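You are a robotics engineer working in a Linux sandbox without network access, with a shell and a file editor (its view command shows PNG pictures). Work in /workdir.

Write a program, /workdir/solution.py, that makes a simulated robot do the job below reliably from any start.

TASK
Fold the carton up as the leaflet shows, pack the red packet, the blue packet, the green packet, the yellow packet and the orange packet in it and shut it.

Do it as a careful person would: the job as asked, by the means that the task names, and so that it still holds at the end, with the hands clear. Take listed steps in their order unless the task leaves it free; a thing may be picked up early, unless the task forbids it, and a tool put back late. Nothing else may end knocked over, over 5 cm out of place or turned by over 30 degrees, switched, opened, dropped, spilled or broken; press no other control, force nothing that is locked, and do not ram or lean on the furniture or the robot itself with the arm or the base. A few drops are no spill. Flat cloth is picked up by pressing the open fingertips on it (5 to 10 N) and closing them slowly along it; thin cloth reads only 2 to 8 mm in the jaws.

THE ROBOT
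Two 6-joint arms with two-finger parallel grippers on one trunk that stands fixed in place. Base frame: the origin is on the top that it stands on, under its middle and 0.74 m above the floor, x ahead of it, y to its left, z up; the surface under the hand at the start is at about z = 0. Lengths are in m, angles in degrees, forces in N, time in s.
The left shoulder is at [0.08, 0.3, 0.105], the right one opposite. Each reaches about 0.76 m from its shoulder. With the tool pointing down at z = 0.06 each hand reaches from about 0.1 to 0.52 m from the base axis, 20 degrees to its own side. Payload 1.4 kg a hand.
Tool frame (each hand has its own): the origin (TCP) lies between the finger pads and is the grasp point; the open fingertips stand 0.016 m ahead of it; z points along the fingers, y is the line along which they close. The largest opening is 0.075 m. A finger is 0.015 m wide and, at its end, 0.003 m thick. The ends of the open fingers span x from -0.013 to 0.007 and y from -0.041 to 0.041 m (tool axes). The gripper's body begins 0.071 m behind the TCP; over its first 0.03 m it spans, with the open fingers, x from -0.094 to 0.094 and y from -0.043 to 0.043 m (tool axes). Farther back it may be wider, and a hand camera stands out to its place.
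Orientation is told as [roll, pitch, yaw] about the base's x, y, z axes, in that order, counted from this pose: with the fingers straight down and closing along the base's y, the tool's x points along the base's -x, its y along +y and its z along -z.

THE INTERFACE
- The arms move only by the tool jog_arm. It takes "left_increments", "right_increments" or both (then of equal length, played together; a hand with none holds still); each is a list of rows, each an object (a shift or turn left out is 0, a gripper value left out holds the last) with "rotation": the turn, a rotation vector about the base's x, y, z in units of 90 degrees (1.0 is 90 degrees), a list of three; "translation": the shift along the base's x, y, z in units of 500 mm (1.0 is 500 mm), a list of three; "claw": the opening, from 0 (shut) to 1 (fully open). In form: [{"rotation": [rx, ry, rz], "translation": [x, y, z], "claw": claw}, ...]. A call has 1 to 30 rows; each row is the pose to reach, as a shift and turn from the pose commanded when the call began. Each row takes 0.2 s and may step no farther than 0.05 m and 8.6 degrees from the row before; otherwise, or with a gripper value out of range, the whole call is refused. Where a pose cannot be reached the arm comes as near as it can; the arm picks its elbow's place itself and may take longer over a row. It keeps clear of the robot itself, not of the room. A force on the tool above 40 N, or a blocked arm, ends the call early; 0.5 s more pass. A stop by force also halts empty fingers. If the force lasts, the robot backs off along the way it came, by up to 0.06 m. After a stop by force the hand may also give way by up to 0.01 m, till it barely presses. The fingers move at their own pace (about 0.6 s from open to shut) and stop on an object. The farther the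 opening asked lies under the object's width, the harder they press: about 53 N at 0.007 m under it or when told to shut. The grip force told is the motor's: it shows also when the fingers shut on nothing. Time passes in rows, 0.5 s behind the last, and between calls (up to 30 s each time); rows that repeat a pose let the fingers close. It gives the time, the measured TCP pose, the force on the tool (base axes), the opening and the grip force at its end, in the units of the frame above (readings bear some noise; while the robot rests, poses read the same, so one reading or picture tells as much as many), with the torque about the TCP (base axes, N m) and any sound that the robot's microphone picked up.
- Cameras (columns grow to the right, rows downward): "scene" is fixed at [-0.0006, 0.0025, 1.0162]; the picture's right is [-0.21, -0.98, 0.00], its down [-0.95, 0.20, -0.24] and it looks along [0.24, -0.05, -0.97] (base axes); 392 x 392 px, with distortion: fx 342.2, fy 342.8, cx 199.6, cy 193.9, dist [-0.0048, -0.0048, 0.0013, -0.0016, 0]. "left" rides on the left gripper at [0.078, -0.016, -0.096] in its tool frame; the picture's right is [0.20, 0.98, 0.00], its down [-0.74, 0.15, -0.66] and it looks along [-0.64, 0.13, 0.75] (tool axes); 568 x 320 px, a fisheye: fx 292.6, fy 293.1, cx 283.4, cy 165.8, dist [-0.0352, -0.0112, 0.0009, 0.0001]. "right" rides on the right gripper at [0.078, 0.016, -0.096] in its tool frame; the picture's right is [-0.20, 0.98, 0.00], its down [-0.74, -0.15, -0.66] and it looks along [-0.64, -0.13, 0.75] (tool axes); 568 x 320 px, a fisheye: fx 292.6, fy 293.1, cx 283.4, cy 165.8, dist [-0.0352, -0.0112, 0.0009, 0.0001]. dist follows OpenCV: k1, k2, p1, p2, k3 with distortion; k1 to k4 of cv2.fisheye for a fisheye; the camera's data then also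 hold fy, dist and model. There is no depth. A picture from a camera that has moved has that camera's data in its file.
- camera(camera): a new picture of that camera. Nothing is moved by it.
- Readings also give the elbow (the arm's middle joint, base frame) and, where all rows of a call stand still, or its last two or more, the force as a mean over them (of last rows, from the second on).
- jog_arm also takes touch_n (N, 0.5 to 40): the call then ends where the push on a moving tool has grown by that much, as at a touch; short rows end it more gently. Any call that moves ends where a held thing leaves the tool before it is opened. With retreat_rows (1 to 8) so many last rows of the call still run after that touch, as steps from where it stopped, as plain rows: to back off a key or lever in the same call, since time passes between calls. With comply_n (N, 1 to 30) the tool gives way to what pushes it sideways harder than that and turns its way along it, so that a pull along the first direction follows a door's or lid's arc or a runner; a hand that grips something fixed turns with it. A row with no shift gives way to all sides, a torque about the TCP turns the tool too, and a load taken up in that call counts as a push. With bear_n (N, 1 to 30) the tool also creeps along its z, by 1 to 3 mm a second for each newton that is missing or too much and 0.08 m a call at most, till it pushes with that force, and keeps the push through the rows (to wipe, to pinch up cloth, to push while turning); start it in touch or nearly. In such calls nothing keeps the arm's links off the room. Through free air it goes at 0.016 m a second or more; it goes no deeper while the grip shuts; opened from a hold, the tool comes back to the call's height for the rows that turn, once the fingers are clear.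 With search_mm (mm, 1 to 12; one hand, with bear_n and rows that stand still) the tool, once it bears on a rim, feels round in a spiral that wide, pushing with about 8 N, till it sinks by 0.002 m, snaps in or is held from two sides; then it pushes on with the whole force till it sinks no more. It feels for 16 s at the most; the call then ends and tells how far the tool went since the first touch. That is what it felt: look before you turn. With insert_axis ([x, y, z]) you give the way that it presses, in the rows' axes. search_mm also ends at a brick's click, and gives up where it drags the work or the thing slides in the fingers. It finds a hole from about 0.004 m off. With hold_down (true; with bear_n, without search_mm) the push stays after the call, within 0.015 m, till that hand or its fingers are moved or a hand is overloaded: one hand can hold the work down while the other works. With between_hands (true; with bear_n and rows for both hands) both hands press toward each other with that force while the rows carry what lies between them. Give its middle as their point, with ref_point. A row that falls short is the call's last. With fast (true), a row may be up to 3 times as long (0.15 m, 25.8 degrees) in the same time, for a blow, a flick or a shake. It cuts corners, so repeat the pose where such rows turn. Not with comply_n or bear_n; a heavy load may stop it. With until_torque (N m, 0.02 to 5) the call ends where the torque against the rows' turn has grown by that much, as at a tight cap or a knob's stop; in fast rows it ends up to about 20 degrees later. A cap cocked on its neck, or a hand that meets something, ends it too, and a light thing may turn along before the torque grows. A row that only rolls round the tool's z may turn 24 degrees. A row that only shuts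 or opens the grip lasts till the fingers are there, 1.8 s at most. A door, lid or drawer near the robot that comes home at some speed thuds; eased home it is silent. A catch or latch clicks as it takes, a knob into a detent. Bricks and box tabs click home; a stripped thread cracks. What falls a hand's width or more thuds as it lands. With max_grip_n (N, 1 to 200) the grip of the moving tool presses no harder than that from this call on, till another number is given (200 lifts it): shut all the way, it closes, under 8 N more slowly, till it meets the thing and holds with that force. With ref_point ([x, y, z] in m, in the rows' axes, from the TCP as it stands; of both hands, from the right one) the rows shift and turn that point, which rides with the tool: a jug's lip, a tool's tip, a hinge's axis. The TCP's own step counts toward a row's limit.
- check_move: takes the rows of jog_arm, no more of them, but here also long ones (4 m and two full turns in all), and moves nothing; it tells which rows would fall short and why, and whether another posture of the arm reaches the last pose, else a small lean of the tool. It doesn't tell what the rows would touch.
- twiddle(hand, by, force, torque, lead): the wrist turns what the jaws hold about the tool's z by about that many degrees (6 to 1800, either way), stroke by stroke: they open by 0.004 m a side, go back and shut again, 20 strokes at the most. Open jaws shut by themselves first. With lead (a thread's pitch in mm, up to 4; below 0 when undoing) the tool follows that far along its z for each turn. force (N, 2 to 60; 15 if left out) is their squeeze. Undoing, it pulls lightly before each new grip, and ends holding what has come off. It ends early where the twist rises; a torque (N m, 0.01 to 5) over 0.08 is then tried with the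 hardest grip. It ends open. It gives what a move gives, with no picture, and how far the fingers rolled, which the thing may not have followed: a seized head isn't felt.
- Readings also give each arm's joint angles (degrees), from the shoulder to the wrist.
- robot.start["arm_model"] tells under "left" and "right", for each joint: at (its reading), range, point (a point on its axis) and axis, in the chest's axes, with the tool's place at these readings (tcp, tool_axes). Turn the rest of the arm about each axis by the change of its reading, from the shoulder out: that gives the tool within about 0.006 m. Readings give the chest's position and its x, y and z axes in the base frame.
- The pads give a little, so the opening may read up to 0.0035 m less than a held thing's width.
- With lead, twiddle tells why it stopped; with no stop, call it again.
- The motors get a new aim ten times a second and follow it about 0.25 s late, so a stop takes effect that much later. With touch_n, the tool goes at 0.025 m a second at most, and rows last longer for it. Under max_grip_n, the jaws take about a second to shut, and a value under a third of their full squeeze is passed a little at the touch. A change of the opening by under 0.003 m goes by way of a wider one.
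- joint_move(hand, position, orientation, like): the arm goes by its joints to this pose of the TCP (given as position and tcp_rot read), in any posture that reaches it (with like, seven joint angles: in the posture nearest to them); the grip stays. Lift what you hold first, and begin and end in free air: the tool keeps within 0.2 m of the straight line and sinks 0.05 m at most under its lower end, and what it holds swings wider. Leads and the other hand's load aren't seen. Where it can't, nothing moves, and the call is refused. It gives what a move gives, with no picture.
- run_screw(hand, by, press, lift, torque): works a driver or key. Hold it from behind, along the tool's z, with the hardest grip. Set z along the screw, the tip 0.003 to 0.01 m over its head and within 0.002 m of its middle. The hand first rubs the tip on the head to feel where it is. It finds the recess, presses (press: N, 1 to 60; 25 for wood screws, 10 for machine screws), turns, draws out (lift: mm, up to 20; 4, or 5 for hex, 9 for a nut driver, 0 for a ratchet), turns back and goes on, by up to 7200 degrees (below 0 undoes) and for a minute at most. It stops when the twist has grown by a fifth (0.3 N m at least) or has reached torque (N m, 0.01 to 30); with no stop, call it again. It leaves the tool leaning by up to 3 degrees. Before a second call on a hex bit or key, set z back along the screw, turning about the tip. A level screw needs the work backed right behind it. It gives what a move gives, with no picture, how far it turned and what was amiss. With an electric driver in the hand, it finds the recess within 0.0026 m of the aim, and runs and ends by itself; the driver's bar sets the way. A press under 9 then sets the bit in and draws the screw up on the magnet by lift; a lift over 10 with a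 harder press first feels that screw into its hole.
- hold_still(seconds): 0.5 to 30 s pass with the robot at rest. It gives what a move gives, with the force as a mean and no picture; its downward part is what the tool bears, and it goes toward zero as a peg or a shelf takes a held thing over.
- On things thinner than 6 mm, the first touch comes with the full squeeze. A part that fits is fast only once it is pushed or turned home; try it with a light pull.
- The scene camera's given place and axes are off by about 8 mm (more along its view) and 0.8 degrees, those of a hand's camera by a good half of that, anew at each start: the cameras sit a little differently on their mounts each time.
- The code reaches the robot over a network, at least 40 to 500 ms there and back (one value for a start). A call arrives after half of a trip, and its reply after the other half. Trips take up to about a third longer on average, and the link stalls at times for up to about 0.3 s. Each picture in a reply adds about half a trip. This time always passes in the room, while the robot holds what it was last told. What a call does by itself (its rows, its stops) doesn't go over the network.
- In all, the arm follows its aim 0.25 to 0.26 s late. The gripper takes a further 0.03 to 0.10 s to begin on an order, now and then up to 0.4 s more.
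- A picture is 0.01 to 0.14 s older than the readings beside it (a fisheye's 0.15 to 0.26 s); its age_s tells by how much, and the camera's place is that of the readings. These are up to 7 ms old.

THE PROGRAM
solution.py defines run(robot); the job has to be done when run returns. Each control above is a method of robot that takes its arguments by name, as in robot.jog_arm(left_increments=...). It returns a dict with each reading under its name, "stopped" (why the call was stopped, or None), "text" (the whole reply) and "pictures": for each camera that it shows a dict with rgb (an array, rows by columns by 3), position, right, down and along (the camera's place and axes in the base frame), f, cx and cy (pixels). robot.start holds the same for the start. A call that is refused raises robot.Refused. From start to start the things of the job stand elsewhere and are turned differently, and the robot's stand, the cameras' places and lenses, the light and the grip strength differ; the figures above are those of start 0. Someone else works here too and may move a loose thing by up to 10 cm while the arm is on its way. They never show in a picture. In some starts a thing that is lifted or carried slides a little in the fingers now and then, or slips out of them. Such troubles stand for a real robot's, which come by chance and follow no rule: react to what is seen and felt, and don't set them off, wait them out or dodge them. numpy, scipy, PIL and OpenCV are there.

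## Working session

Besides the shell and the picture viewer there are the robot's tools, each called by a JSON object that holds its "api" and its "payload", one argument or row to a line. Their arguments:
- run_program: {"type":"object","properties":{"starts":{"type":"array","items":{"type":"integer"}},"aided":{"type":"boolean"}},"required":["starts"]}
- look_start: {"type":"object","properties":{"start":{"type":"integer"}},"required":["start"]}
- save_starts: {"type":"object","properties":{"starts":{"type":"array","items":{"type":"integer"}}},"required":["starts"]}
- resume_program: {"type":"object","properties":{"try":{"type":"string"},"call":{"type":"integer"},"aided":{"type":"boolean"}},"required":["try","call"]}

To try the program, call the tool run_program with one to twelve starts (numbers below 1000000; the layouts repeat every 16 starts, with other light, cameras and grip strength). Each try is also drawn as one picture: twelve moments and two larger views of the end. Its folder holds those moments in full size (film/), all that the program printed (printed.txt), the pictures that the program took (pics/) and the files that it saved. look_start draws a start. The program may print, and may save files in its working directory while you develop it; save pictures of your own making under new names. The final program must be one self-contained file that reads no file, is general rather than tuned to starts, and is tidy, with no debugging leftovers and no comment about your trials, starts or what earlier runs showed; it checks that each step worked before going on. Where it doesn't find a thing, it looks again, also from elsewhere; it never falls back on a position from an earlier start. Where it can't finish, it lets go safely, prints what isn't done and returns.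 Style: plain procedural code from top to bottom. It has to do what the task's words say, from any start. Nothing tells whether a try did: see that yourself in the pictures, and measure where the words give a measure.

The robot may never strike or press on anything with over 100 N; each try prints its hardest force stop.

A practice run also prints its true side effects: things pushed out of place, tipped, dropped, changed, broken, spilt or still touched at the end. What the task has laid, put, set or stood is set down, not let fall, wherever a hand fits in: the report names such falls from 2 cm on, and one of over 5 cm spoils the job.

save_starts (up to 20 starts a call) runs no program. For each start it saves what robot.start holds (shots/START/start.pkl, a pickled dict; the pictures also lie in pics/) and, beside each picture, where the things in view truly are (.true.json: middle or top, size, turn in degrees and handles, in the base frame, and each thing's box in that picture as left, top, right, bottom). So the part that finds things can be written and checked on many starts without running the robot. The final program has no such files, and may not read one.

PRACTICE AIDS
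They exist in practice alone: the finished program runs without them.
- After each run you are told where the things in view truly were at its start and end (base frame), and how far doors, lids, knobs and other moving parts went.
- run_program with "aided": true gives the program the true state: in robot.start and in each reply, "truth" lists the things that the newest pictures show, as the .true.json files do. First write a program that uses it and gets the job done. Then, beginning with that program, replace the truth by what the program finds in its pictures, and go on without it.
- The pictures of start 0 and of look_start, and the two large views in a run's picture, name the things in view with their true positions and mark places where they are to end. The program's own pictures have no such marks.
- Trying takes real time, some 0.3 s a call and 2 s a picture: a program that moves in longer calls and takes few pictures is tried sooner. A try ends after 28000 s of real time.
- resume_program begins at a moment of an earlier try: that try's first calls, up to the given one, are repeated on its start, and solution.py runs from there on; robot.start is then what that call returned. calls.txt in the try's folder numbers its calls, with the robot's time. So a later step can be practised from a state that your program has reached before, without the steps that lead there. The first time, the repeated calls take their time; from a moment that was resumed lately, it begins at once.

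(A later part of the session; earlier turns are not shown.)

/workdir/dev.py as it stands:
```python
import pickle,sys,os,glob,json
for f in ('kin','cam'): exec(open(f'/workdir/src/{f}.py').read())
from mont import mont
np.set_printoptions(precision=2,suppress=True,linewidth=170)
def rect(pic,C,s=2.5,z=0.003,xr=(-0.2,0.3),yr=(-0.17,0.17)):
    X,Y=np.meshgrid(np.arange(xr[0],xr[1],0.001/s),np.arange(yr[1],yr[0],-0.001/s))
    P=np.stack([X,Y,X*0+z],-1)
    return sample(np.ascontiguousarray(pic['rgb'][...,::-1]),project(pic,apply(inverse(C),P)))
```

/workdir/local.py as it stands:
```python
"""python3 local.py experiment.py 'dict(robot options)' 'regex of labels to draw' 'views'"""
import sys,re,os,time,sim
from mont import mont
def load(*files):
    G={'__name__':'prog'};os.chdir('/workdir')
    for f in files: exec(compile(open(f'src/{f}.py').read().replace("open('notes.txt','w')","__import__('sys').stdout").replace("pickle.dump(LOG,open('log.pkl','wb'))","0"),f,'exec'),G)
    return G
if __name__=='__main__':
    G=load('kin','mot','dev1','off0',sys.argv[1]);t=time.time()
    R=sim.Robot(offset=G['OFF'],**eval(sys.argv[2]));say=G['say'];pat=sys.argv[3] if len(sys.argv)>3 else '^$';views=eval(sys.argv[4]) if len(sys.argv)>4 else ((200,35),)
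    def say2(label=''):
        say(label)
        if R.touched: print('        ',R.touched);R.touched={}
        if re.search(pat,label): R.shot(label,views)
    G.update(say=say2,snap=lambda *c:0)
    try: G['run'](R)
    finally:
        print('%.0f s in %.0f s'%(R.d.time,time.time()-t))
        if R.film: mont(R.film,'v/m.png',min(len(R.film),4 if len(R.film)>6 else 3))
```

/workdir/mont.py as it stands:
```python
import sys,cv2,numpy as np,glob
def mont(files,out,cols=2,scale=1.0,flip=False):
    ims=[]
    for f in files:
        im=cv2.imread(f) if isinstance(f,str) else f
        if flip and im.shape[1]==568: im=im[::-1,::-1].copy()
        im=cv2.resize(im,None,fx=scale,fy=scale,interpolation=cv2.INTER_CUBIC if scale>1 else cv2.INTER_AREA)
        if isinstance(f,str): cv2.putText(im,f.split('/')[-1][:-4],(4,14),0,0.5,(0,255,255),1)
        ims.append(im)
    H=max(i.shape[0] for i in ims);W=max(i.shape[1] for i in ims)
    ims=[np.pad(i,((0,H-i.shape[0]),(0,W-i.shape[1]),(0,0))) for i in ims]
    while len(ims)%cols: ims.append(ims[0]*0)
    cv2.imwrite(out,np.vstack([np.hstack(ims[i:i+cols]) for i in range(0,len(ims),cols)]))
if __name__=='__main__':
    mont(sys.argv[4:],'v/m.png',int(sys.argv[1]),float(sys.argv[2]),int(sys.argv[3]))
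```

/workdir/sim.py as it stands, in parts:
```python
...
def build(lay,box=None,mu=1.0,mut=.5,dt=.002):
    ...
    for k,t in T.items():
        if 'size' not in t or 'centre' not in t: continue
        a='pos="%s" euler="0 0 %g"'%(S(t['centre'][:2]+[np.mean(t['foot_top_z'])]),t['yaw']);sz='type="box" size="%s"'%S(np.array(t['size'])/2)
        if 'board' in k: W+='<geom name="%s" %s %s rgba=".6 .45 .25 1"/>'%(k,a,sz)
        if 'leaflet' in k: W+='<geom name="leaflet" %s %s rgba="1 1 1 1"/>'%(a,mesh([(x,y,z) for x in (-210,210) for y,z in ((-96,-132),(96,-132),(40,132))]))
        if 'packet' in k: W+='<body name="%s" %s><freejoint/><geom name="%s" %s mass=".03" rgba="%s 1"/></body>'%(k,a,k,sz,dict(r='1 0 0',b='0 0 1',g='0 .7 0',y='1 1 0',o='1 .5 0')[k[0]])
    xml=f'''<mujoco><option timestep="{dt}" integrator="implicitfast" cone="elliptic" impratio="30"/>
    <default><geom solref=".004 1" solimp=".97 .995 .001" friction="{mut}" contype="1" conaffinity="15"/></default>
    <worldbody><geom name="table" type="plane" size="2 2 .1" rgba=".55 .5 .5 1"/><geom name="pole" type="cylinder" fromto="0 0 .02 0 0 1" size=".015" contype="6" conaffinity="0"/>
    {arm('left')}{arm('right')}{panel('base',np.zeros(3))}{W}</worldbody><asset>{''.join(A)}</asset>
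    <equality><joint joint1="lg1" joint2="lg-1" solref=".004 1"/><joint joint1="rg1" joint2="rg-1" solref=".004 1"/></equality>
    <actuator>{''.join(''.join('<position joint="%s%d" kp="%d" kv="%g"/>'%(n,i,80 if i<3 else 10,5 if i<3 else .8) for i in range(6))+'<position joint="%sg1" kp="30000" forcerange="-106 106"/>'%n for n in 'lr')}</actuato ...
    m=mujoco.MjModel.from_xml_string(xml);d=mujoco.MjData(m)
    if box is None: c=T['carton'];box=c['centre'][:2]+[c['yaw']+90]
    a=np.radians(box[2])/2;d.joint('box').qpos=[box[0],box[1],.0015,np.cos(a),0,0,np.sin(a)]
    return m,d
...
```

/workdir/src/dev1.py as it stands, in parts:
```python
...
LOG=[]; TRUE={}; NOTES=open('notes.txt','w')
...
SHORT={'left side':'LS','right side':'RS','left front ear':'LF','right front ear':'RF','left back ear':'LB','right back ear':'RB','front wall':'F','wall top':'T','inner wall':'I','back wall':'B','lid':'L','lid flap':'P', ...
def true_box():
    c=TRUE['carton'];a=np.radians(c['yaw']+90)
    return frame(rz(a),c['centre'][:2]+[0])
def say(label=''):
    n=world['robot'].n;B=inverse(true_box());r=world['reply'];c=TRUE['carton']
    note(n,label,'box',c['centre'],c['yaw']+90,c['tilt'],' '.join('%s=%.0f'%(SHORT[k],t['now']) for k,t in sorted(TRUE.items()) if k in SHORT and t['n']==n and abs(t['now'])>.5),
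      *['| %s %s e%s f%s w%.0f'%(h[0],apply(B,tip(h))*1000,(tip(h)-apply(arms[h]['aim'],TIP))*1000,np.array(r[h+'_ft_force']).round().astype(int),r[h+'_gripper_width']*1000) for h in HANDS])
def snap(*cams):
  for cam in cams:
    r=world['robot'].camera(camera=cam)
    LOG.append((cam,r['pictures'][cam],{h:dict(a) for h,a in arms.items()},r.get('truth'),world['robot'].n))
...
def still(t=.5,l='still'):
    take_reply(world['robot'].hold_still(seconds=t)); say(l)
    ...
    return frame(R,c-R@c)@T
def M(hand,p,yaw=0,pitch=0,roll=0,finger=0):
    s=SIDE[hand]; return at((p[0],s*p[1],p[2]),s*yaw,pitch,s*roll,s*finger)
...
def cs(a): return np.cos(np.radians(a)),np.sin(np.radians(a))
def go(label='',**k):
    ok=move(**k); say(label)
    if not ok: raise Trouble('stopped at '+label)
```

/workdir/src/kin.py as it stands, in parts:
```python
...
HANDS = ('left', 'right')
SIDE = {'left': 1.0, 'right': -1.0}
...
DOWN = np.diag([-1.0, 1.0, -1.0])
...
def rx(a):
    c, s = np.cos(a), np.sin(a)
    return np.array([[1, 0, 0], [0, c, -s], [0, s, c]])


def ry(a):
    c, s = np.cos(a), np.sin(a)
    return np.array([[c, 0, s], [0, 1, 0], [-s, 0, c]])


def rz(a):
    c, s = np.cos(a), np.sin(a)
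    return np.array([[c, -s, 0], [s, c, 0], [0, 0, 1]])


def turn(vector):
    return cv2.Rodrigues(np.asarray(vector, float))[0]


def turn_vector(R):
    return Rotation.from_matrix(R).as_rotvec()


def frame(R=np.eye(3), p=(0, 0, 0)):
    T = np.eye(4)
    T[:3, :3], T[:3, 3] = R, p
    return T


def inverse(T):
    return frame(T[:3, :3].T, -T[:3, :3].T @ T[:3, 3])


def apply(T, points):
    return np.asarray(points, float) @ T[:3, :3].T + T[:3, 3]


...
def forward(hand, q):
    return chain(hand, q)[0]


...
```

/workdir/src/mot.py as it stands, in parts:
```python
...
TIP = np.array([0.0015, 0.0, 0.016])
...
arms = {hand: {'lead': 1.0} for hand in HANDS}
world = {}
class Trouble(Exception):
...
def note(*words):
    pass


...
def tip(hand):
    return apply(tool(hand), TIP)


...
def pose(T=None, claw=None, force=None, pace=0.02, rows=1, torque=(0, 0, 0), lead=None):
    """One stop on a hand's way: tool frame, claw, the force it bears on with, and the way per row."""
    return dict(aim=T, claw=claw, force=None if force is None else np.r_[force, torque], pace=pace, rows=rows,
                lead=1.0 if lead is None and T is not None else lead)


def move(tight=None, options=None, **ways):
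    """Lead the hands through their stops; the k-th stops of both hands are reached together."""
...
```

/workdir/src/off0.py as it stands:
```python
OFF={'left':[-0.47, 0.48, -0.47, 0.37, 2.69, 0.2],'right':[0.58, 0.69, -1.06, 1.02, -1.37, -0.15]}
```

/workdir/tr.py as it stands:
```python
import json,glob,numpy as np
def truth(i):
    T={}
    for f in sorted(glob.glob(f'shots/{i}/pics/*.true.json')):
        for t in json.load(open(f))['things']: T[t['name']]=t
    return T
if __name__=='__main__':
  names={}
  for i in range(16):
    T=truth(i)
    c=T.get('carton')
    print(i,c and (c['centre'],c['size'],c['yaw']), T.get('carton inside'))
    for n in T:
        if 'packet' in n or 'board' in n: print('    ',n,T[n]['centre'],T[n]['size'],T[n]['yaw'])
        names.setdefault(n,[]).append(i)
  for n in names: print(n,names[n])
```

```bash
cd /workdir; python3 - <<'E'
s=open('src/dev1.py').read()
s=s[:s.index('def M(hand')]
s+='''def go(label='',**k):
    ok=move(**k); say(label)
    if not ok: raise Trouble('stopped at '+label)
def locate():
    world['box']=true_box(); return world['box']
'''
open('src/dev1.py','w').write(s)
s=open('local.py').read()
s=s.replace("'off0',sys.argv[1])","'off0','fold',sys.argv[1])")
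open('local.py','w').write(s)
E
cat > mk.sh <<'E'
cd /workdir; cat src/kin.py src/mot.py src/dev1.py src/off0.py src/fold.py src/$1.py > solution.py
E
cat > src/fold.py <<'E'


# ---------------------------------------------------------------- folding
def other(hand):
    return 'left' if hand == 'right' else 'right'


def cos_sin(degrees):
    return np.cos(np.radians(degrees)), np.sin(np.radians(degrees))


def spot(site, hand, x, y, z, lean=0, pitch=-10, yaw=0, finger=0):
    """A tool frame from its fingertip in mm; y, lean and finger count toward the hand's own side."""
    s = SIDE[hand]
    R = site[:3, :3] @ rz(np.radians(s * yaw)) @ rx(np.radians(-s * lean)) @ ry(np.radians(pitch)) @ DOWN
    return frame(R, apply(site, np.array([x, s * y, z]) / 1000) - R @ (TIP + [0, s * finger / 1000, 0]))


def toward(site, hand, x, y, z):
    return site[:3, :3] @ (x, SIDE[hand] * y, z)


def raised(hand, height=0.07):
    T = arms[hand]['aim'].copy()
    T[2, 3] += max(0, height - apply(T, TIP)[2])
    return [pose(force=(0, 0, 0), rows=2)] * bool(arms[hand]['force'].any()) + [pose(T)]


def parked(hand):
    return pose(spot(np.eye(4), hand, 270, 230, 100, 15, -15), pace=0.04)


def hold_down(site, hand, x, y, **angles):
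    at = lambda z: spot(site, hand, x, y, z, **{'lean': 25, **angles})
    return [pose(at(70), 0, pace=0.04), pose(at(16)), pose(at(5), rows=4), pose(force=(0, 0, -14), rows=3, lead=0)]


def prise(site, hand, x, edge, pitch=-10):
    """Pinch a flat panel's edge against a fingertip on the card, and rock the hand to lift it."""
    at = lambda z, lean: spot(site, hand, x, edge - 69, z, lean, pitch, finger=-37.5)

    def pressed(lean, down, inward, moment, rows):
        T, force = at(3, lean), toward(site, hand, 0, -inward, -down)
        torque = np.cross(T[:3, 1] * -0.034 * SIDE[hand], force) + site[:3, 0] * SIDE[hand] * moment
        return pose(T, force=force, torque=torque, rows=rows, lead=0.2)

    go('down', **{hand: [pose(at(70, 2.5), 1, pace=0.04), pose(at(14, 2.5)), pose(at(3, 2.5), rows=4),
                         pressed(2.5, 18, 0, 0, 4)], other(hand): parked(other(hand))})
    go('rock', options={'max_grip_n': 10}, **{hand: [pose(claw=0), pose(rows=2), pressed(-2, 23, 3, 0.06, 2),
                                                      pressed(-10, 23, 3, 0.15, 2), pressed(-23, 23, 3, 0.15, 3)]})
    lifted = world['reply'][hand + '_gripper_width'] > 0.05
    go('prised', options={'max_grip_n': 200}, **{hand: [pose(at(4, -23), 1, rows=3), pose(at(25, -15))]})
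    return lifted


def fold_over(site, hand, x, hinge, length, goal, holder, lean=30, pitch=-10):
    """Push a lifted panel over with the outer finger while the other hand holds the card down."""
    at = lambda y, z, lean=lean: spot(site, hand, x, y, z, lean, pitch, finger=37.5)

    def arc(angle):
        c, s = cos_sin(angle)
        r = length - np.interp(angle, (0, 30, 60), (0, 4, 11))
        push = np.interp(angle, (0, 20, 90, 140, 160), (0, 2, 5.5, 10, 14))
        return pose(at(hinge + r * c + 1.5 * s, 1.5 + r * s - 1.5 * c, np.interp(angle, (100, 140), (lean, min(lean, 20)))),
                    force=toward(site, hand, 0, -push * s, push * min(c, 0.3)))

    go('beside', **{hand: [pose(at(hinge + length + 10, 70), 1, pace=0.04), pose(at(hinge + length + 10, 18)),
                           pose(at(hinge + length + 7, 5), rows=4)], other(hand): holder})
    for aa in ((8, 18, 28), (40, 52, 64), np.linspace(76, goal, 7)):
        go('over', **{hand: [arc(a) for a in aa]})
    go('off', **{hand: [pose(at(hinge - 0.6 * length, 0.7 * length, min(lean, 20)), rows=3),
                        pose(at(hinge - 0.3 * length, 65, min(lean, 20)), rows=3)]})


def fold_ear(box, hand, end):
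    """Sweep an ear (end -1 in front, 1 behind) round its corner with the shut fingers."""
    angles = {'lean': 15, 'pitch': -12, 'yaw': -20} if end < 0 else {'lean': 15, 'pitch': -3, 'yaw': 10}
    R = spot(np.eye(4), 'left', 0, 0, 0, **angles)[:3, :3]
    outline = np.array([(x, s * y, z) for x, y, z in ((6.5, 2.7, 0), (-5.5, 2.7, 0), (6.5, 7, -24), (-24, 4, -24))
                        for s in (-1, 1)]) @ R[:2].T

    def arc(angle, z=20, clear=0):
        c, s = cos_sin(angle)
        along, inward = np.array([end * c, -s]), np.array([-end * s, -c])
        depth = outline @ inward
        near = np.exp(depth / 4)
        middle = near @ outline @ along / near.sum()
        x, y = (end * 63.2, 101) + along * (30 - middle) - inward * (depth.max() + 1.5 + clear)
        push = inward * np.interp(angle, (0, 20, 140), (0, 1, 3))
        return pose(spot(box, hand, x, y, z, **angles), 0, toward(box, hand, *push, 0))

    go('ear0', **{hand: [arc(0, 68, 12), arc(0, 20, 12)]})
    go('ear1', **{hand: [arc(a) for a in range(0, 80, 15)]})
    go('ear2', **{hand: [arc(a) for a in range(90, 141, 10)]})
    go('ear3', **{hand: [arc(120, 28), pose(arc(100, 40)['aim']), pose(arc(90, 68)['aim'])]})
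E
cat > src/e8.py <<'E'
def main():
    still()
    for hand in HANDS:
        note(prise(locate(),hand,0,141.6)); go(**{hand:raised(hand)})
    box=locate()
    for hand in HANDS:
        fold_over(box,hand,0,96.5,45,143,hold_down(box,other(hand),-15,45)); 
        if hand=='left': go(right=raised('right'))
    fold_ear(box,'right',-1);fold_ear(box,'right',1)
    go(left=raised('left'))
    go(right=hold_down(box,'right',-15,45),left=pose(spot(box,'left',-50,90,70,20)))
    fold_ear(box,'left',-1);fold_ear(box,'left',1)
    go(right=raised('right'))
E
python3 local.py e8 'dict(box=(.18,-.03,0))' 'ear[0-2]' '((180,60),)' | cut -c1-200
```

```text
3 still box [0.18, -0.03, 0.001] 0 0  | l [217.5 327.5  98.7] e[-0.  0. -0.] f[0 0 1] w75 | r [ 217.7 -262.7  106.8] e[-0. -0. -0.] f[0 0 1] w75
4 down box [0.18, -0.03, 0.001] 0 0  | l [ -0.2 110.6   2.8] e[-0.2  0.5  1.4] f[ 0  0 21] w75 | r [  90.  -199.9  100. ] e[-0.   0.1  0. ] f[ 9 -4  6] w75
         {'l_tip:table': 20}
5 rock box [0.18, -0.028, 0.001] 0 0 LS=36 | l [ -0.1 104.5  16.4] e[-0.1 -0.6 -1.3] f[-3 17 20] w62 | r [  89.9 -201.7  100. ] e[-0.1  0.3 -0. ] f[ 8 -4  6] w75
         {'l_tip:table': 20, 'l_tip:base': 24, 'l_tip:LS': 15}
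6 prised box [0.184, -0.05, 0.001] 1 0 LS=12 | l [ -1.7 128.8  34.8] e[ 0.  -0.   0.1] f[  3 -13   3] w75 | r [  82.8 -181.1   99.9] e[-0.1  0.4 -0.1] f[ 8 -4  6] w75
         {'l_tip:LS': 18, 'l_tip:base': 15}
True
7  box [0.184, -0.05, 0.001] 1 0 LS=12 | l [ -1.8 128.7  70.4] e[-0.1 -0.1  0.4] f[-2 -1 -7] w75 | r [  82.7 -181.    99.9] e[-0.1  0.4 -0.1] f[ 8 -4  6] w75
8 down box [0.184, -0.05, 0.001] 1 0 LS=12 | l [ 92.8 278.2  99.3] e[ 2.  -0.2 -0.7] f[-3 -4 -3] w75 | r [  -0.3 -110.6    2.7] e[-0.3 -0.5  1.4] f[ 0  0 22] w75
         {'r_tip:table': 20}
   ! 9 jog_arm PEAK 46 N
9 rock box [0.184, -0.053, 0.001] 2 0 LS=12 RS=37 | l [ 98.  279.4  99.4] e[ 2.1 -0.3 -0.6] f[-3 -4 -3] w75 | r [  -2.  -103.4   16.6] e[-0.2  0.7 -1.1] f[ -3 -16  22] w63
         {'r_tip:table': 20, 'r_tip:base': 30, 'r_tip:RS': 15}
10 prised box [0.186, -0.04, 0.001] 1 0 LS=12 RS=14 | l [ 91.  268.1  99.5] e[ 2.3 -0.4 -0.5] f[-3 -4 -3] w75 | r [  -2.1 -118.8   34.8] e[0.  0.  0.1] f[ 3 12  3] w75
         {'r_tip:base': 16, 'r_tip:RS': 17}
True
11  box [0.186, -0.04, 0.001] 1 0 LS=12 RS=14 | l [ 91.  268.1  99.5] e[ 2.3 -0.4 -0.5] f[-3 -4 -2] w75 | r [  -2.3 -118.7   70. ] e[-0.1  0.1  0. ] f[-2  2 -7] w75
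12 beside box [0.186, -0.04, 0.001] 1 0 LS=12 RS=14 | l [  0.  116.   23.7] e[ 0.  0. -0.] f[2 5 8] w75 | r [-16.2 -46.3   4.8] e[-1.1 -1.3 -0.2] f[ 0  0 15] w0
         {'r_tip:base': 11}
13 over box [0.187, -0.04, 0.001] 1 0 LS=27 RS=14 | l [ -1.5 103.9  37.6] e[-0.5  2.7 -0.7] f[-1  8 -6] w75 | r [-17.2 -46.3   4.7] e[-1.1 -1.3 -0.3] f[ 0  0 15] w0
         {'r_tip:base': 14, 'l_tip:LS': 2}
14 over box [0.187, -0.04, 0.001] 1 0 LS=48 RS=14 | l [-1.5 91.8 46.6] e[-0.7 11.5 -3.6] f[-4 16  0] w75 | r [-17.2 -46.3   4.7] e[-1.2 -1.4 -0.3] f[ 0  0 15] w0
         {'l_tip:LS': 6, 'r_tip:base': 16}
15 over box [0.187, -0.04, 0.001] 1 0 LB=-6 LF=-6 LS=140 RS=14 | l [-1.6 35.7 38.8] e[-0.6  0.7  2.8] f[-3 18  8] w75 | r [-17.2 -46.4   4.7] e[-1.2 -1.4 -0.3] f[ 0  0 15] w0
         {'l_tip:LS': 12, 'r_tip:base': 16}
16 off box [0.186, -0.04, 0.001] 1 0 LS=80 RS=14 | l [ 0.1 47.8 78.2] e[0.1 0.  0.4] f[-2 -2 -7] w75 | r [-16.2 -46.3   4.7] e[-1.2 -1.4 -0.3] f[ 0  0 15] w0
         {'l_tip:LS': 12, 'r_tip:base': 17}
17  box [0.186, -0.04, 0.001] 1 0 LS=80 RS=14 | l [ 0.  47.8 78.3] e[0.  0.  0.5] f[-2 -2 -7] w75 | r [-14.9 -44.9  70.1] e[0.1 0.1 0.1] f[-1  3 -7] w0
         {'r_tip:base': 15}
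   ! 18 jog_arm NEAR 15 l_cam25 pole
18 beside box [0.186, -0.04, 0.001] 1 0 LS=80 RS=14 | l [-15.8  46.4   4.8] e[-0.8  1.4 -0.2] f[ 0  0 15] w0 | r [  -0.  -116.    23.7] e[-0. -0. -0.] f[ 0 -7  8] w75
         {'l_tip:base': 11}
19 over box [0.187, -0.04, 0.001] 1 0 LS=80 RS=28 | l [-16.8  46.4   4.7] e[-0.8  1.4 -0.3] f[ 0  0 15] w0 | r [  -1.6 -102.9   37.1] e[-0.5 -1.7 -1.2] f[ 4 -5 -8] w75
         {'l_tip:base': 14, 'r_tip:RS': 4}
20 over box [0.187, -0.04, 0.001] 1 0 LS=80 RS=60 | l [-16.8  46.5   4.7] e[-0.8  1.5 -0.3] f[ 0  0 15] w0 | r [ -0.  -83.5  49.7] e[ 1.  -3.2 -0.4] f[ -6 -12  -2] w75
         {'l_tip:base': 16, 'r_tip:RS': 5}
21 over box [0.187, -0.04, 0.001] 1 0 LS=80 RB=-8 RF=-7 RS=141 | l [-16.8  46.5   4.7] e[-0.8  1.5 -0.3] f[ 0  0 15] w0 | r [ -0.4 -35.8  37.9] e[ 0.6 -0.8  1.9] f[ -5 -16   8] w75
         {'l_tip:base': 16, 'r_tip:RS': 14}
22 off box [0.187, -0.04, 0.001] 1 0 LS=80 RS=81 | l [-16.9  46.5   4.7] e[-0.9  1.5 -0.3] f[ 0  0 15] w0 | r [ -1.  -47.7  77.9] e[0.  0.1 0.1] f[-2  4 -7] w75
         {'l_tip:base': 17, 'r_tip:RS': 14}
   ! 23 jog_arm NEAR 20 r_plate22 r_sh13
23 ear0 box [0.187, -0.04, 0.001] 1 0 LS=80 RS=81 | l [-16.9  46.5   4.7] e[-0.9  1.5 -0.3] f[ 0  0 15] w0 | r [-100.1 -118.4   20.3] e[0.1 0.1 0.3] f[ 5 -7  7] w0
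         {'l_tip:base': 15}
24 ear1 box [0.187, -0.04, 0.001] 1 0 LS=80 RF=30 RS=94 | l [-16.9  46.5   4.7] e[-0.9  1.4 -0.3] f[ 0  0 15] w0 | r [-102.5  -86.5   19.6] e[ -8.6 -14.9  -0.4] f[-12 -12   3] w0
         {'l_tip:base': 17, 'r_tip:RF': 10}
25 ear2 box [0.188, -0.04, 0.001] 2 0 LS=80 RF=113 RS=87 | l [-16.4  46.9   4.7] e[-0.3  1.5 -0.3] f[ 0  0 15] w0 | r [-81.9 -81.2  20.4] e[-17.9  -8.3   0.4] f[-14  -5   0] w0
         {'l_tip:base': 18, 'r_tip:RF': 11}
26 ear3 box [0.188, -0.039, 0.001] 2 0 LS=80 RF=64 RS=81 | l [-16.4  45.8   4.7] e[-0.2  1.5 -0.3] f[ 0  0 15] w0 | r [-89.1 -68.7  68. ] e[0.  0.1 0. ] f[ 5 -1 -7] w0
         {'l_tip:base': 15, 'r_tip:RF': 6}
27 ear0 box [0.188, -0.039, 0.001] 2 0 LS=80 RF=64 RS=81 | l [-16.4  45.8   4.7] e[-0.2  1.5 -0.3] f[ 0  0 15] w0 | r [  91.5 -120.8   20.1] e[-0.   0.   0.1] f[-1  2  8] w0
         {'l_tip:base': 14}
28 ear1 box [0.188, -0.039, 0.001] 2 0 LS=80 RB=71 RF=64 RS=92 | l [-16.5  45.8   4.7] e[-0.3  1.5 -0.3] f[ 0  0 15] w0 | r [ 78.3 -78.5  18.7] e[ 1.  -4.8 -1.3] f[14  1  2] w0
         {'l_tip:base': 15, 'r_tip:RB': 3}
29 ear2 box [0.181, -0.04, 0.001] -1 0 LS=80 RB=80 RF=64 RS=92 | l [-15.7  46.6   4.6] e[-4.1  2.1 -0.4] f[ 0  0 15] w0 | r [ 77.9 -77.1  19.5] e[ 19.1 -10.   -0.5] f[16  2  3] w0
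         {'l_tip:base': 16, 'r_tip:RB': 3, 'r_fin:RB': 5}
30 ear3 box [0.178, -0.041, 0.001] -3 0 LS=80 RB=44 RF=64 RS=81 | l [-15.8  47.    4.6] e[-5.6  2.  -0.4] f[ 0  0 15] w0 | r [ 87.1 -60.3  68.2] e[0.1 0.  0.2] f[-1  3 -7] w0
         {'l_tip:base': 14, 'r_tip:RB': 3, 'r_fin:RB': 3}
   ! 31 jog_arm NEAR 15 l_cam25 pole
31  box [0.178, -0.041, 0.001] -3 0 LS=80 RB=44 RF=64 RS=81 | l [-13.3  43.7  71. ] e[-3.2 -1.4  1. ] f[ 3  1 -7] w0 | r [ 87.  -60.2  68.4] e[0.  0.1 0.4] f[-1  3 -7] w0
         {'l_tip:base': 14}
   ! 32 jog_arm NEAR 15 l_cam25 pole
32  box [0.178, -0.041, 0.001] -3 0 LS=80 RB=44 RF=64 RS=81 | l [-48.2  87.8  70. ] e[-0.   0.1 -0. ] f[ 8 -6  4] w0 | r [ -4.4 -46.    4.8] e[-0.6 -1.4 -0.2] f[ 0  0 15] w0
         {'r_tip:base': 11}
33 ear0 box [0.178, -0.041, 0.001] -3 0 LS=80 RB=44 RF=64 RS=81 | l [-99.3 112.8  20. ] e[0. 0. 0.] f[2 2 8] w0 | r [ -4.5 -46.    4.8] e[-0.7 -1.4 -0.2] f[ 0  0 15] w0
         {'r_tip:base': 14}
   ! 34 jog_arm NEAR 11 l_cam25 pole
34 ear1 box [0.178, -0.041, 0.002] -3 0 LF=25 LS=95 RB=44 RF=64 RS=81 | l [-100.8   88.1   18.7] e[-10.1  22.1  -1.3] f[-10  17   4] w0 | r [ -4.5 -46.    4.8] e[-0.7 -1.4 -0.2] f[ 0  0 15] w0
         {'r_tip:base': 17, 'l_tip:LF': 10}
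   ! 35 jog_arm NEAR 11 l_cam25 pole
35 ear2 box [0.182, -0.042, 0.001] -5 0 LF=26 LS=94 RB=44 RF=64 RS=81 | l [-95.5  92.8  19.3] e[-29.4  25.2  -0.7] f[-11   4   5] w0 | r [ -4.6 -45.4   4.8] e[ 1.7 -1.6 -0.2] f[ 0 -1 15] w0
         {'l_tip:LF': 11, 'r_tip:base': 21}
   ! 36 jog_arm NEAR 17 l_cam25 pole
36 ear3 box [0.183, -0.042, 0.001] -5 0 LF=19 LS=80 RB=44 RF=64 RS=81 | l [-89.8  62.1  68.1] e[ 0.  -0.1  0.1] f[ 4  0 -7] w0 | r [ -5.5 -45.5   4.8] e[ 1.8 -1.5 -0.2] f[ 0 -1 15] w0
         {'l_tip:LF': 6, 'r_tip:base': 18}
37 ear0 box [0.183, -0.042, 0.001] -5 0 LF=19 LS=80 RB=44 RF=64 RS=81 | l [ 85.6 129.9  20.1] e[-0.   0.   0.1] f[-2 -2  7] w0 | r [ -5.5 -45.4   4.8] e[ 1.7 -1.5 -0.2] f[ 0 -1 15] w0
         {'r_tip:base': 15}
38 ear1 box [0.183, -0.042, 0.001] -5 0 LB=60 LF=19 LS=92 RB=44 RF=64 RS=81 | l [79.7 83.4 20.9] e[4.2 1.4 0.9] f[14 -5  3] w0 | r [ -5.6 -45.4   4.8] e[ 1.7 -1.5 -0.2] f[ 0 -1 15] w0
         {'r_tip:base': 14, 'l_tip:LB': 3}
39 ear2 box [0.175, -0.041, 0.001] -1 0 LB=75 LF=19 LS=92 RB=44 RF=64 RS=81 | l [78.8 80.4 21.3] e[19.1  7.6  1.3] f[16 -6  4] w0 | r [ -5.3 -46.5   4.7] e[-2.9 -2.2 -0.3] f[ 0 -1 16] w0
         {'l_tip:LB': 7, 'r_tip:base': 17, 'l_fin:LB': 3}
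40 ear3 box [0.173, -0.041, 0.001] 0 0 LB=40 LF=19 LS=80 RB=44 RF=64 RS=81 | l [86.5 69.3 68.6] e[ 0.1 -0.1  0.6] f[-2 -2 -7] w0 | r [ -5.  -46.4   4.7] e[-3.8 -2.2 -0.3] f[ 0 -1 16] w0
         {'l_tip:LB': 4, 'l_fin:LB': 2, 'r_tip:base': 14}
41  box [0.173, -0.041, 0.001] 0 0 LB=40 LF=19 LS=80 RB=44 RF=64 RS=81 | l [86.4 69.3 68.8] e[ 0.  -0.1  0.8] f[-2 -2 -7] w0 | r [ -1.2 -44.2  70.1] e[0.  0.1 0.1] f[ 4 -2 -7] w0
         {'r_tip:base': 14}
88 s in 14 s
```

```bash
cd /workdir; sed -n '/^def main/,$p' runs/020_start0/solution.py | cut -c1-220; cat t15.py | cut -c1-220; tail -3 runs/020_start0/calls.txt
```

```text
def main():
    robot=world['robot'].r
    rng=np.random.default_rng(int(abs(robot.start['left_position'][0])*1e4)+int(abs(robot.start['left_position'][2])*1e4)*7)
    S={h:tool_read(robot.start,h) for h in HANDS}
    def rows(h,Ts): return [{'translation':((T-S[h])[:3,3]/.5).tolist(),'rotation':(turn_vector(T[:3,:3]@S[h][:3,:3].T)/(np.pi/2)).tolist(),'claw':c} for T,c in Ts]
    def rand(h,p):
        s=SIDE[h]
        az=-s*rng.uniform(-40,170); lean=rng.uniform(-15,60)
        R=rz(np.radians(az))@ry(np.radians(-lean))@rz(np.radians(-az-s*rng.uniform(-50,150)))@DOWN
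        return frame(R,p)
    def shift(T,d): return frame(T[:3,:3],T[:3,3]+d)
    t0=time.time()
    while time.time()-t0<300:
        kind=rng.choice(3,p=(.25,.15,.6)); W={}
        if kind<2:
            h=HANDS[rng.integers(2)];s=SIDE[h]
            if kind==0:
                a=np.radians(rng.uniform(-85,60))*s;u=np.array([np.cos(a),np.sin(a),0]);p=np.array([.06,.3*s,rng.uniform(.02,.13)])+u*.34;d=-u*.007
            else:
                p=np.array([.26,rng.uniform(-.08,.1)*s,rng.uniform(.02,.15)]);d=np.array([-.008,0,0])
            T=rand(h,p);c=float(rng.integers(2));W[h]=[(shift(T,d*i),c) for i in range(30)]
            o=HANDS[h=='left'];W[o]=[(frame(rz(.5*SIDE[o])@DOWN,(.35,.45*SIDE[o],.1)),1.)]*30
        else:
            c0=np.array([rng.uniform(.18,.36),rng.uniform(-.08,.08),0])
            for h in HANDS:
                s=SIDE[h];T=rand(h,c0+(rng.uniform(-.07,.07),s*.16,rng.uniform(.02,.09)+(rng.random()<.15)*.08));c=float(rng.integers(2))
                W[h]=[(shift(T,np.array([0,-s*.0055*i,0])),c) for i in range(30)]
        if min(joint_room(h,W[h][i][0]) for h in HANDS for i in (0,8,16))<3: continue
        try: r=robot.check_move(**{h+'_increments':rows(h,W[h]) for h in HANDS})
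        except robot.Refused as e: note('refused',e); continue
        LOG.append((kind,W,r['text']))
    note(len(LOG))
from dev import *
import re,sim,mujoco
m,d=sim.build(0)
im=np.full((450,1200,3),255,np.uint8)
def dot(h,T,c):
    q=joints_for(h,T);p=rz(-q[0])@(apply(T,(.087,-SIDE[h]*.018,-.107))-(.06,.3*SIDE[h],0))*1000
    if abs(p[1])<45: cv2.circle(im,(int(p[0]*2),int(450-p[2]*2)),3,c,-1)
    if p[2]<130: cv2.circle(im,(500+int(p[0]*1.5),int(225-p[1]*1.5)),3,c,-1)
for s in (0,1):
  for k,W,t in pickle.load(open(f'runs/020_start{s}/log.pkl','rb')):
    M={x[0]:x for x in re.findall(r'(\w+) hand would fall short: [^(]*\(row (\d+): ([^;]*);',t)}
    if k!=0: continue
    for h in HANDS:
      if W[h][0][0][2,3]==.1: continue
      hit=h in M and 'meet' in M[h][2];i=int(M[h][1])-1 if h in M else 30
      for j in range(i): dot(h,W[h][j][0],(200,200,200))
      if hit and i: dot(h,W[h][i][0],(0,0,255))
dot('right',forward('right',np.radians([54,-17,59,24,-1,3])),(255,0,0));dot('right',forward('right',np.radians([54,-15,62,29,-1,3])),(255,100,0))
cv2.circle(im,(40,240),66,(0,0,0));cv2.rectangle(im,(0,450-136),(74,450),(0,0,0));cv2.circle(im,(500,225),55,(0,0,0))
cv2.imwrite('v/m.png',im[:,:900])
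384 127.1 s check_move
385 127.4 s check_move
386 127.7 s check_move
```

```bash
cd /workdir; python3 - <<'E'
s=open('src/fold.py').read()
s=s.replace("""    go('prised', options={'max_grip_n': 200}, **{hand: [pose(at(4, -23), 1, rows=3), pose(at(25, -15))]})
""","""    go('prised', **{hand: [pose(claw=1), pose(rows=3), pressed(-23, 15, 0, 0, 1), pose(at(4, -23), rows=2), pose(at(25, -15))]})
""")
s=s.replace("""    angles = {'lean': 15, 'pitch': -12, 'yaw': -20} if end < 0 else {'lean': 15, 'pitch': -3, 'yaw': 10}
""","""    angles = {'lean': 5, 'pitch': -15, 'yaw': -35} if end < 0 else {'lean': 5, 'pitch': -3, 'yaw': 10}
    box = box @ hinged((0, SIDE[hand] * 96.5, 1.5), (SIDE[hand], 0, 0), -18)
""")
s=s.replace("def toward(","""def hinged(point, axis, degrees):
    \"\"\"The turn about a line through a point given in mm.\"\"\"
    R, p = turn(np.radians(degrees) * np.array(axis)), np.array(point) / 1000
    return frame(R, p - R @ p)


def toward(""")
open('src/fold.py','w').write(s)
s=open('src/dev1.py').read()
a=s.index('def say(');b=s.index('def snap')
s=s[:a]+'''LAST={}
def say(label='',hands=HANDS):
    n=world['robot'].n;B=inverse(true_box());r=world['reply'];c=TRUE['carton'];I=lambda v:','.join('%d'%x for x in np.round(v));out=[]
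    now={'box':I([*(np.array(c['centre'])*1000),c['yaw']+90,c['tilt']]),**{SHORT[k]:'%d'%round(t['now']) for k,t in sorted(TRUE.items()) if k in SHORT}}
    out=['%s=%s'%(k,v) for k,v in now.items() if LAST.get(k,'0')!=v];LAST.update(now)
    note(n,label,*out,*['| %s %s e%s f%s w%.0f'%(h[0],I(apply(B,tip(h))*1000),I(B[:3,:3]@(tip(h)-apply(arms[h]['aim'],TIP))*1000),I(B[:3,:3]@r[h+'_ft_force']),r[h+'_gripper_width']*1000) for h in hands])
'''+s[b:]
s=s.replace("ok=move(**k); say(label)","ok=move(**k); say(label,[h for h in HANDS if h in k])")
open('src/dev1.py','w').write(s)
s=open('local.py').read()
s=s.replace("def say2(label=''):\n        say(label)","def say2(label='',*a):\n        say(label,*a)").replace("print('        ',R.touched)","print('     ',*['%s %d'%x for x in R.touched.items()])")
open('local.py','w').write(s)
E
python3 local.py e8 'dict(box=(.18,-.03,0))' 'ear[0-2]' '((180,60),)' | cut -c1-160
```

```text
3 still box=180,-30,1,0,0 | l 217,328,99 e0,0,0 f0,0,1 w75 | r 218,-263,107 e0,0,0 f0,0,1 w75
4 down | l 0,111,3 e0,1,1 f0,0,21 w75 | r 90,-200,100 e0,0,0 f9,-4,6 w75
      l_tip:table 20
5 rock box=180,-28,1,0,0 LS=36 | l 0,104,16 e0,-1,-1 f-3,17,20 w62
      l_tip:table 20 l_tip:base 24 l_tip:LS 15
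6 prised LS=14 | l 0,107,35 e0,0,0 f3,-13,3 w75
      l_tip:LS 15 l_tip:base 24
True
7  | l 0,107,70 e0,0,0 f-2,-1,-7 w75
8 down | l 92,258,99 e2,0,-1 f-3,-4,-3 w75 | r 0,-111,3 e0,-1,1 f0,0,22 w75
      r_tip:table 20
9 rock box=180,-30,1,0,0 RS=36 | r 0,-105,16 e0,1,-1 f-2,-16,21 w62
      r_tip:table 20 r_tip:base 24 r_tip:RS 15
10 prised RS=14 | r 0,-107,35 e0,0,0 f3,12,3 w75
      r_tip:base 25 r_tip:RS 15
True
11  | r 0,-107,70 e0,0,0 f-2,2,-7 w75
12 beside | l 0,116,24 e0,0,0 f2,5,8 w75 | r -16,-46,5 e-1,-1,0 f0,0,15 w0
      r_tip:base 11
13 over LS=28 | l 0,103,38 e0,2,0 f-1,7,-6 w75
      r_tip:base 14 l_tip:LS 2
14 over LS=53 | l 0,88,48 e0,8,-2 f-4,15,-1 w75
      l_tip:LS 6 r_tip:base 18
15 over box=180,-31,1,0,0 LB=-7 LF=-6 LS=140 | l 0,36,39 e0,0,3 f-3,17,8 w75
      l_tip:LS 12 r_tip:base 16
16 off LB=0 LF=0 LS=80 | l 0,49,78 e0,0,0 f-2,-2,-7 w75
      l_tip:LS 12 r_tip:base 17
17  | r -15,-44,70 e0,0,0 f-2,3,-7 w0
      r_tip:base 15
   ! 18 jog_arm NEAR 17 l_cam25 pole
18 beside | l -16,47,5 e-1,1,0 f0,0,15 w0 | r 0,-115,24 e0,0,0 f0,-7,8 w75
      l_tip:base 11
19 over RS=28 | r -1,-102,37 e-1,-2,-2 f4,-5,-8 w75
      l_tip:base 14 r_tip:RS 2
20 over box=180,-30,1,0,0 RS=60 | r 1,-84,50 e1,-3,-1 f-6,-12,-2 w75
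      l_tip:base 16 r_tip:RS 6
21 over RB=-7 RF=-7 RS=140 | r 1,-37,38 e1,-2,2 f-4,-16,8 w75
      l_tip:base 17 r_tip:RS 13
22 off RB=0 RF=0 RS=81 | r 0,-48,78 e0,0,0 f-2,4,-7 w75
      l_tip:base 17 r_tip:RS 13
   ! 23 jog_arm NEAR -10 r_plate22 r_sh13
23 ear0 | r -104,-130,10 e0,0,0 f8,-12,6 w0
      l_tip:base 15
24 ear1 RF=49 RS=84 | r -91,-86,24 e-2,0,0 f-12,-6,-4 w0
      l_tip:base 15 r_tip:RF 2
25 ear2 RF=136 | r -64,-85,25 e-16,-3,0 f-16,-2,0 w0
      l_tip:base 15 r_tip:RF 5 r_tip:RS 1
26 ear3 box=181,-30,1,1,0 RF=78 RS=81 | r -85,-97,71 e0,0,0 f9,0,-6 w0
      l_tip:base 14 r_tip:RF 5 r_tip:RS 1
27 ear0 | r 93,-127,12 e0,0,0 f0,-4,8 w0
      l_tip:base 14
28 ear1 RB=66 RS=80 | r 80,-83,25 e2,-1,-2 f15,0,1 w0
      l_tip:base 15 r_tip:RB 2
29 ear2 box=172,-32,1,-4,0 RB=83 RS=82 | r 74,-78,25 e10,-4,-1 f14,3,4 w0
      l_tip:base 14 r_tip:RB 3
30 ear3 box=169,-32,1,-6,0 RB=45 RS=81 | r 94,-80,73 e0,0,0 f-1,4,-7 w0
      l_tip:base 19 r_tip:RB 3
   ! 31 jog_arm NEAR 17 l_cam25 pole
31  | l -12,44,71 e-3,-2,1 f2,1,-7 w0
      l_tip:base 15
32  | l -48,88,70 e0,0,0 f8,-5,4 w0 | r 0,-45,5 e0,-1,0 f0,0,15 w0
      r_tip:base 11
33 ear0 | l -106,121,10 e0,0,0 f5,5,8 w0
      r_tip:base 14
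34 ear1 LF=63 LS=81 | l -89,80,24 e-2,1,-1 f-10,8,-3 w0
      r_tip:base 14 l_tip:LF 2
35 ear2 box=170,-32,1,-6,0 LF=139 LS=83 | l -62,83,23 e-15,2,-2 f-15,5,-1 w0
      l_tip:LF 5 r_tip:base 14 l_fin:LS 1
36 ear3 LF=80 LS=81 | l -82,92,71 e0,0,0 f5,0,-7 w0
      l_fin:LS 1 l_tip:LF 4 r_tip:base 14
37 ear0 | l 92,138,12 e0,0,0 f1,3,8 w0
      r_tip:base 14
38 ear1 LB=36 LS=83 | l 84,94,25 e2,3,-1 f15,-2,1 w0
      r_tip:base 14 l_tip:LB 2
39 ear2 box=163,-32,1,-2,0 LB=64 | l 78,89,25 e13,5,-1 f16,-4,4 w0
      l_tip:LB 4 r_tip:base 14
40 ear3 box=160,-32,1,-1,0 LB=33 LS=81 | l 92,95,73 e0,0,0 f-2,-3,-7 w0
      l_tip:LB 4 r_tip:base 14
41  | r 6,-43,70 e0,0,0 f4,-1,-7 w0
      r_tip:base 14
90 s in 15 s
```

```bash
cd /workdir; python3 - <<'E'
s=open('src/fold.py').read()
a=s.index('def fold_ear')
s=s[:a]+'''def fold_ear(box, hand, end):
    """Sweep an ear (end -1 in front, 1 behind) round its corner with the shut fingers."""
    wall = box @ hinged((0, SIDE[hand] * 96.5, 1.5), (SIDE[hand], 0, 0), -18)
    finger = np.array([(x, s * y, z) for x, y, z in ((6.5, 2.7, 0), (-5.5, 2.7, 0), (6.5, 7, -22), (-23, 4, -22))
                       for s in (-1, 1)])

    def arc(angle, z=22, clear=0, push=None):
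        angles = {'lean': np.interp(angle, (0, 90), (-12, 5)), 'pitch': -15 if end < 0 else -3, 'yaw': -35 if end < 0 else 10}
        outline = finger @ spot(np.eye(4), 'left', 0, 0, 0, **angles)[:2, :3].T
        c, s = cos_sin(angle)
        along, inward = np.array([end * c, -s]), np.array([-end * s, -c])
        depth = outline @ inward
        near = np.exp(depth / 4)
        middle = near @ outline @ along / near.sum()
        x, y = (end * 63.2, 96.5) + along * (32 - middle) - inward * (depth.max() + 1.5 + clear)
        push = inward * (np.interp(angle, (0, 20, 140), (0, 1, 3)) if push is None else push)
        return pose(spot(wall, hand, x, y, z, **angles), 0, toward(wall, hand, *push, 0))

    go('ear0', **{hand: [above(arc(0, clear=12)['aim'], claw=0), arc(0, clear=12)]})
    go('ear1', **{hand: [arc(a) for a in range(0, 80, 15)]})
    go('ear2', **{hand: [arc(a) for a in range(90, 141, 10)]})
    go('ear3', **{hand: [arc(120, 28), arc(100, 40, push=0), above(arc(90)['aim'])]})
'''
s=s.replace('''def raised(hand, height=0.07):
    T = arms[hand]['aim'].copy()
    T[2, 3] += max(0, height - apply(T, TIP)[2])
    return [pose(force=(0, 0, 0), rows=2)] * bool(arms[hand]['force'].any()) + [pose(T)]
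''','''def above(T, height=0.065, claw=None):
    return pose(frame(p=(0, 0, max(0, height - apply(T, TIP)[2]))) @ T, claw, pace=0.035)


def raised(hand, height=0.065):
    return [pose(force=(0, 0, 0), rows=2)] * bool(arms[hand]['force'].any()) + [above(arms[hand]['aim'], height)]
''')
open('src/fold.py','w').write(s)
s=open('sim.py').read()
s=s.replace('size="2 2 .1" rgba','size="2 2 .1" friction=".75" rgba')
open('sim.py','w').write(s)
s=open('src/e8.py').read()
s=s.replace("    still()\n","""    still()
    if hasattr(world['robot'].r,'check_move'):
      go(left=raised('left')+[parked('left')],right=raised('right')+[parked('right')])
      S=forward('left',arms['left']['sent'])
      for yaw,z in ((0,10),(0,70),(-90,30)):
        out=[]
        for x in ((50,80,110,130,150,170) if yaw==0 else (60,80,100,120)):
          Ts=[spot(np.eye(4),'left',x,(130 if yaw==0 else 140)-6*i,z,20 if yaw==0 else 15,-10 if yaw==0 else 0,0)@frame(rz(-np.radians(yaw))) for i in range(30)]
          t=world['robot'].r.check_move(left_increments=[{'translation':((T-S)[:3,3]/.5).tolist(),'rotation':(turn_vector(T[:3,:3]@S[:3,:3].T)/(np.pi/2)).tolist(),'claw':0} for T in Ts])['text']
          LOG.append((Ts,t))
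""")
open('src/e8.py','w').write(s)
E
python3 local.py e8 'dict(box=(.18,-.03,0))' 'ear[0-2]' '((180,60),)' | cut -c1-160 | tail -42 | grep -v '^      '; sh mk.sh e8
```

```text
23 ear0 | r -103,-132,12 e0,0,0 f8,-3,7 w0
24 ear1 RF=58 RS=83 | r -89,-81,28 e0,0,0 f-7,8,6 w0
25 ear2 RF=136 RS=85 | r -60,-81,28 e-14,-3,-1 f-15,-2,-1 w0
26 ear3 RF=78 RS=81 | r -82,-78,63 e0,0,-2 f5,-4,-7 w0
27 ear0 | r 97,-128,13 e0,0,0 f-1,1,7 w0
28 ear1 RB=73 RS=79 | r 80,-76,29 e-1,0,-1 f14,2,2 w0
29 ear2 RB=124 RS=77 | r 62,-78,30 e14,-3,0 f15,2,4 w0
30 ear3 box=178,-31,1,-1,0 RB=71 RS=81 | r 77,-69,64 e0,0,-1 f-9,-5,-4 w0
   ! 31 jog_arm NEAR 17 l_cam25 pole
31  | l -15,45,65 e-1,-1,0 f3,1,-7 w0
32  | l -50,90,70 e0,0,0 f8,-6,4 w0 | r -13,-46,5 e-1,-1,0 f0,0,15 w0
   ! 33 jog_arm NEAR 5 l_j518 pole
33 ear0 | l -103,131,12 e0,0,0 f3,2,8 w0
   ! 34 jog_arm NEAR -7 l_j518 pole
34 ear1 LF=58 LS=83 | l -89,82,27 e-1,2,-1 f-5,-9,4 w0
35 ear2 LF=136 LS=86 | l -61,81,27 e-15,3,-2 f-15,6,-1 w0
36 ear3 LF=78 LS=81 | l -81,77,65 e0,0,0 f5,0,-7 w0
37 ear0 | l 97,130,13 e0,0,0 f-1,-1,7 w0
38 ear1 LB=70 LS=80 | l 81,79,28 e-1,1,-2 f14,-4,1 w0
39 ear2 LB=124 LS=77 | l 64,81,29 e15,4,-1 f16,-5,3 w0
40 ear3 box=175,-29,1,1,0 LB=70 LS=81 | l 80,68,65 e0,-1,0 f-12,4,-4 w0
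41  | r -11,-46,65 e0,0,0 f4,-1,-7 w0
87 s in 14 s
```

{"api": "resume_program", "payload": {
  "try": "007_start0",
  "call": 7,
  "aided": true
}}

```text
start 0: the program ran to its end; ended at 92 s after 41 calls; force stops 0; side effects: spares box is still touched; picture: runs/026_start0/film.png
truly, at the start (base frame, m): carton middle [0.17, -0.045, 0.002], turned -119.0 degrees; red packet middle [0.272, 0.208, 0.019], turned 167.0 degrees; carton inside top [0.172, -0.046, 0.003], turned -119.0 degrees; blue packet middle [0.343, 0.248, 0.018], turned 167.0 degrees; green packet middle [0.297, 0.315, 0.019], turned 167.0 degrees; yellow packet middle [0.265, -0.42, 0.018], turned 93.0 degrees; orange packet middle [0.343, -0.375, 0.018], turned 93.0 degrees; left order board middle [0.314, 0.255, 0.005], turned 77.0 degrees; carton lid flap middle [0.391, -0.169, 0.002], turned to 0.0 degrees (shut 90.0, open 0.0); right order board middle [0.304, -0.398, 0.005], turned 3.0 degrees; carton right lid wing middle [0.271, -0.226, 0.002], turned to 0.0 degrees (shut 90.0, open 0.0); carton lid middle [0.322, -0.13, 0.002], turned to -0.0 degrees (shut 90.0, open 0.0); carton right back ear middle [0.19, -0.192, 0.002], turned to 0.0 degrees (shut 90.0, open 0.0); carton back wall middle [0.248, -0.089, 0.002], turned to -0.0 degrees (shut 90.0, open 0.0); carton left lid wing middle [0.377, -0.036, 0.002], turned to 0.0 degrees (shut 90.0, open 0.0); orange t-shirt middle [0.411, 0.579, 0.035], its own corners (two of the hem, then the upper outer ends) [[0.383, 0.545, 0.006], [0.394, 0.603, 0.005], [0.379, 0.665, 0.005], [0.448, 0.531, 0.005]], the middle of its top edge [0.427, 0.635, 0.026], 20% lying open
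truly, at the end (base frame, m): carton middle [0.221, -0.042, 0.002], turned -98.0 degrees; red packet middle [0.272, 0.208, 0.019], turned 167.0 degrees; carton inside top [0.222, -0.042, 0.003], turned -98.0 degrees; blue packet middle [0.343, 0.248, 0.018], turned 167.0 degrees; green packet middle [0.297, 0.315, 0.019], turned 167.0 degrees; yellow packet middle [0.265, -0.42, 0.018], turned 93.0 degrees; orange packet middle [0.343, -0.375, 0.018], turned 93.0 degrees; carton left side middle [0.235, 0.06, 0.023], turned to 73.8 degrees (shut 90.0, open 0.0); carton right front ear middle [0.115, -0.132, 0.023], turned to -1.0 degrees (shut 90.0, open 0.0); carton left front ear middle [0.144, 0.074, 0.023], turned to -2.1 degrees (shut 90.0, open 0.0); carton front wall middle [0.132, -0.03, 0.002], turned to 0.0 degrees (shut 90.0, open 0.0); carton wall top middle [0.107, -0.026, 0.002], turned to -0.0 degrees (shut 90.0, open 0.0); carton right side middle [0.206, -0.144, 0.023], turned to 72.4 degrees (shut 90.0, open 0.0); carton left back ear middle [0.323, 0.048, 0.023], turned to -2.1 degrees (shut 90.0, open 0.0); carton inner wall middle [0.081, -0.022, 0.002], turned to -0.0 degrees (shut 90.0, open 0.0); carton back wall middle [0.309, -0.055, 0.002], turned to 0.0 degrees (shut 90.0, open 0.0)
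truly, parts that move: carton lid flap turns from 90 (shut) to 0 (open) degrees: 0 at the start, 0 to 0 on the way, 0 at the end; carton right lid wing turns from 90 (shut) to 0 (open) degrees: 0 at the start, 0 to 0.1 on the way, 0.1 at the end; carton lid turns from 90 (shut) to 0 (open) degrees: -0 at the start, -0 to -0 on the way, -0 at the end; carton right back ear turns from 90 (shut) to 0 (open) degrees: 0 at the start, -6.4 to 0.3 on the way, -1 at the end; carton back wall turns from 90 (shut) to 0 (open) degrees: -0 at the start, -0 to 0.1 on the way, 0 at the end; carton left lid wing turns from 90 (shut) to 0 (open) degrees: 0 at the start, 0 to 0 on the way, 0 at the end; carton left side turns from 90 (shut) to 0 (open) degrees: 0 at the start, 0 to 140.6 on the way, 73.8 at the end; carton right side turns from 90 (shut) to 0 (open) degrees: 0 at the start, 0 to 138.2 on the way, 72.4 at the end
```

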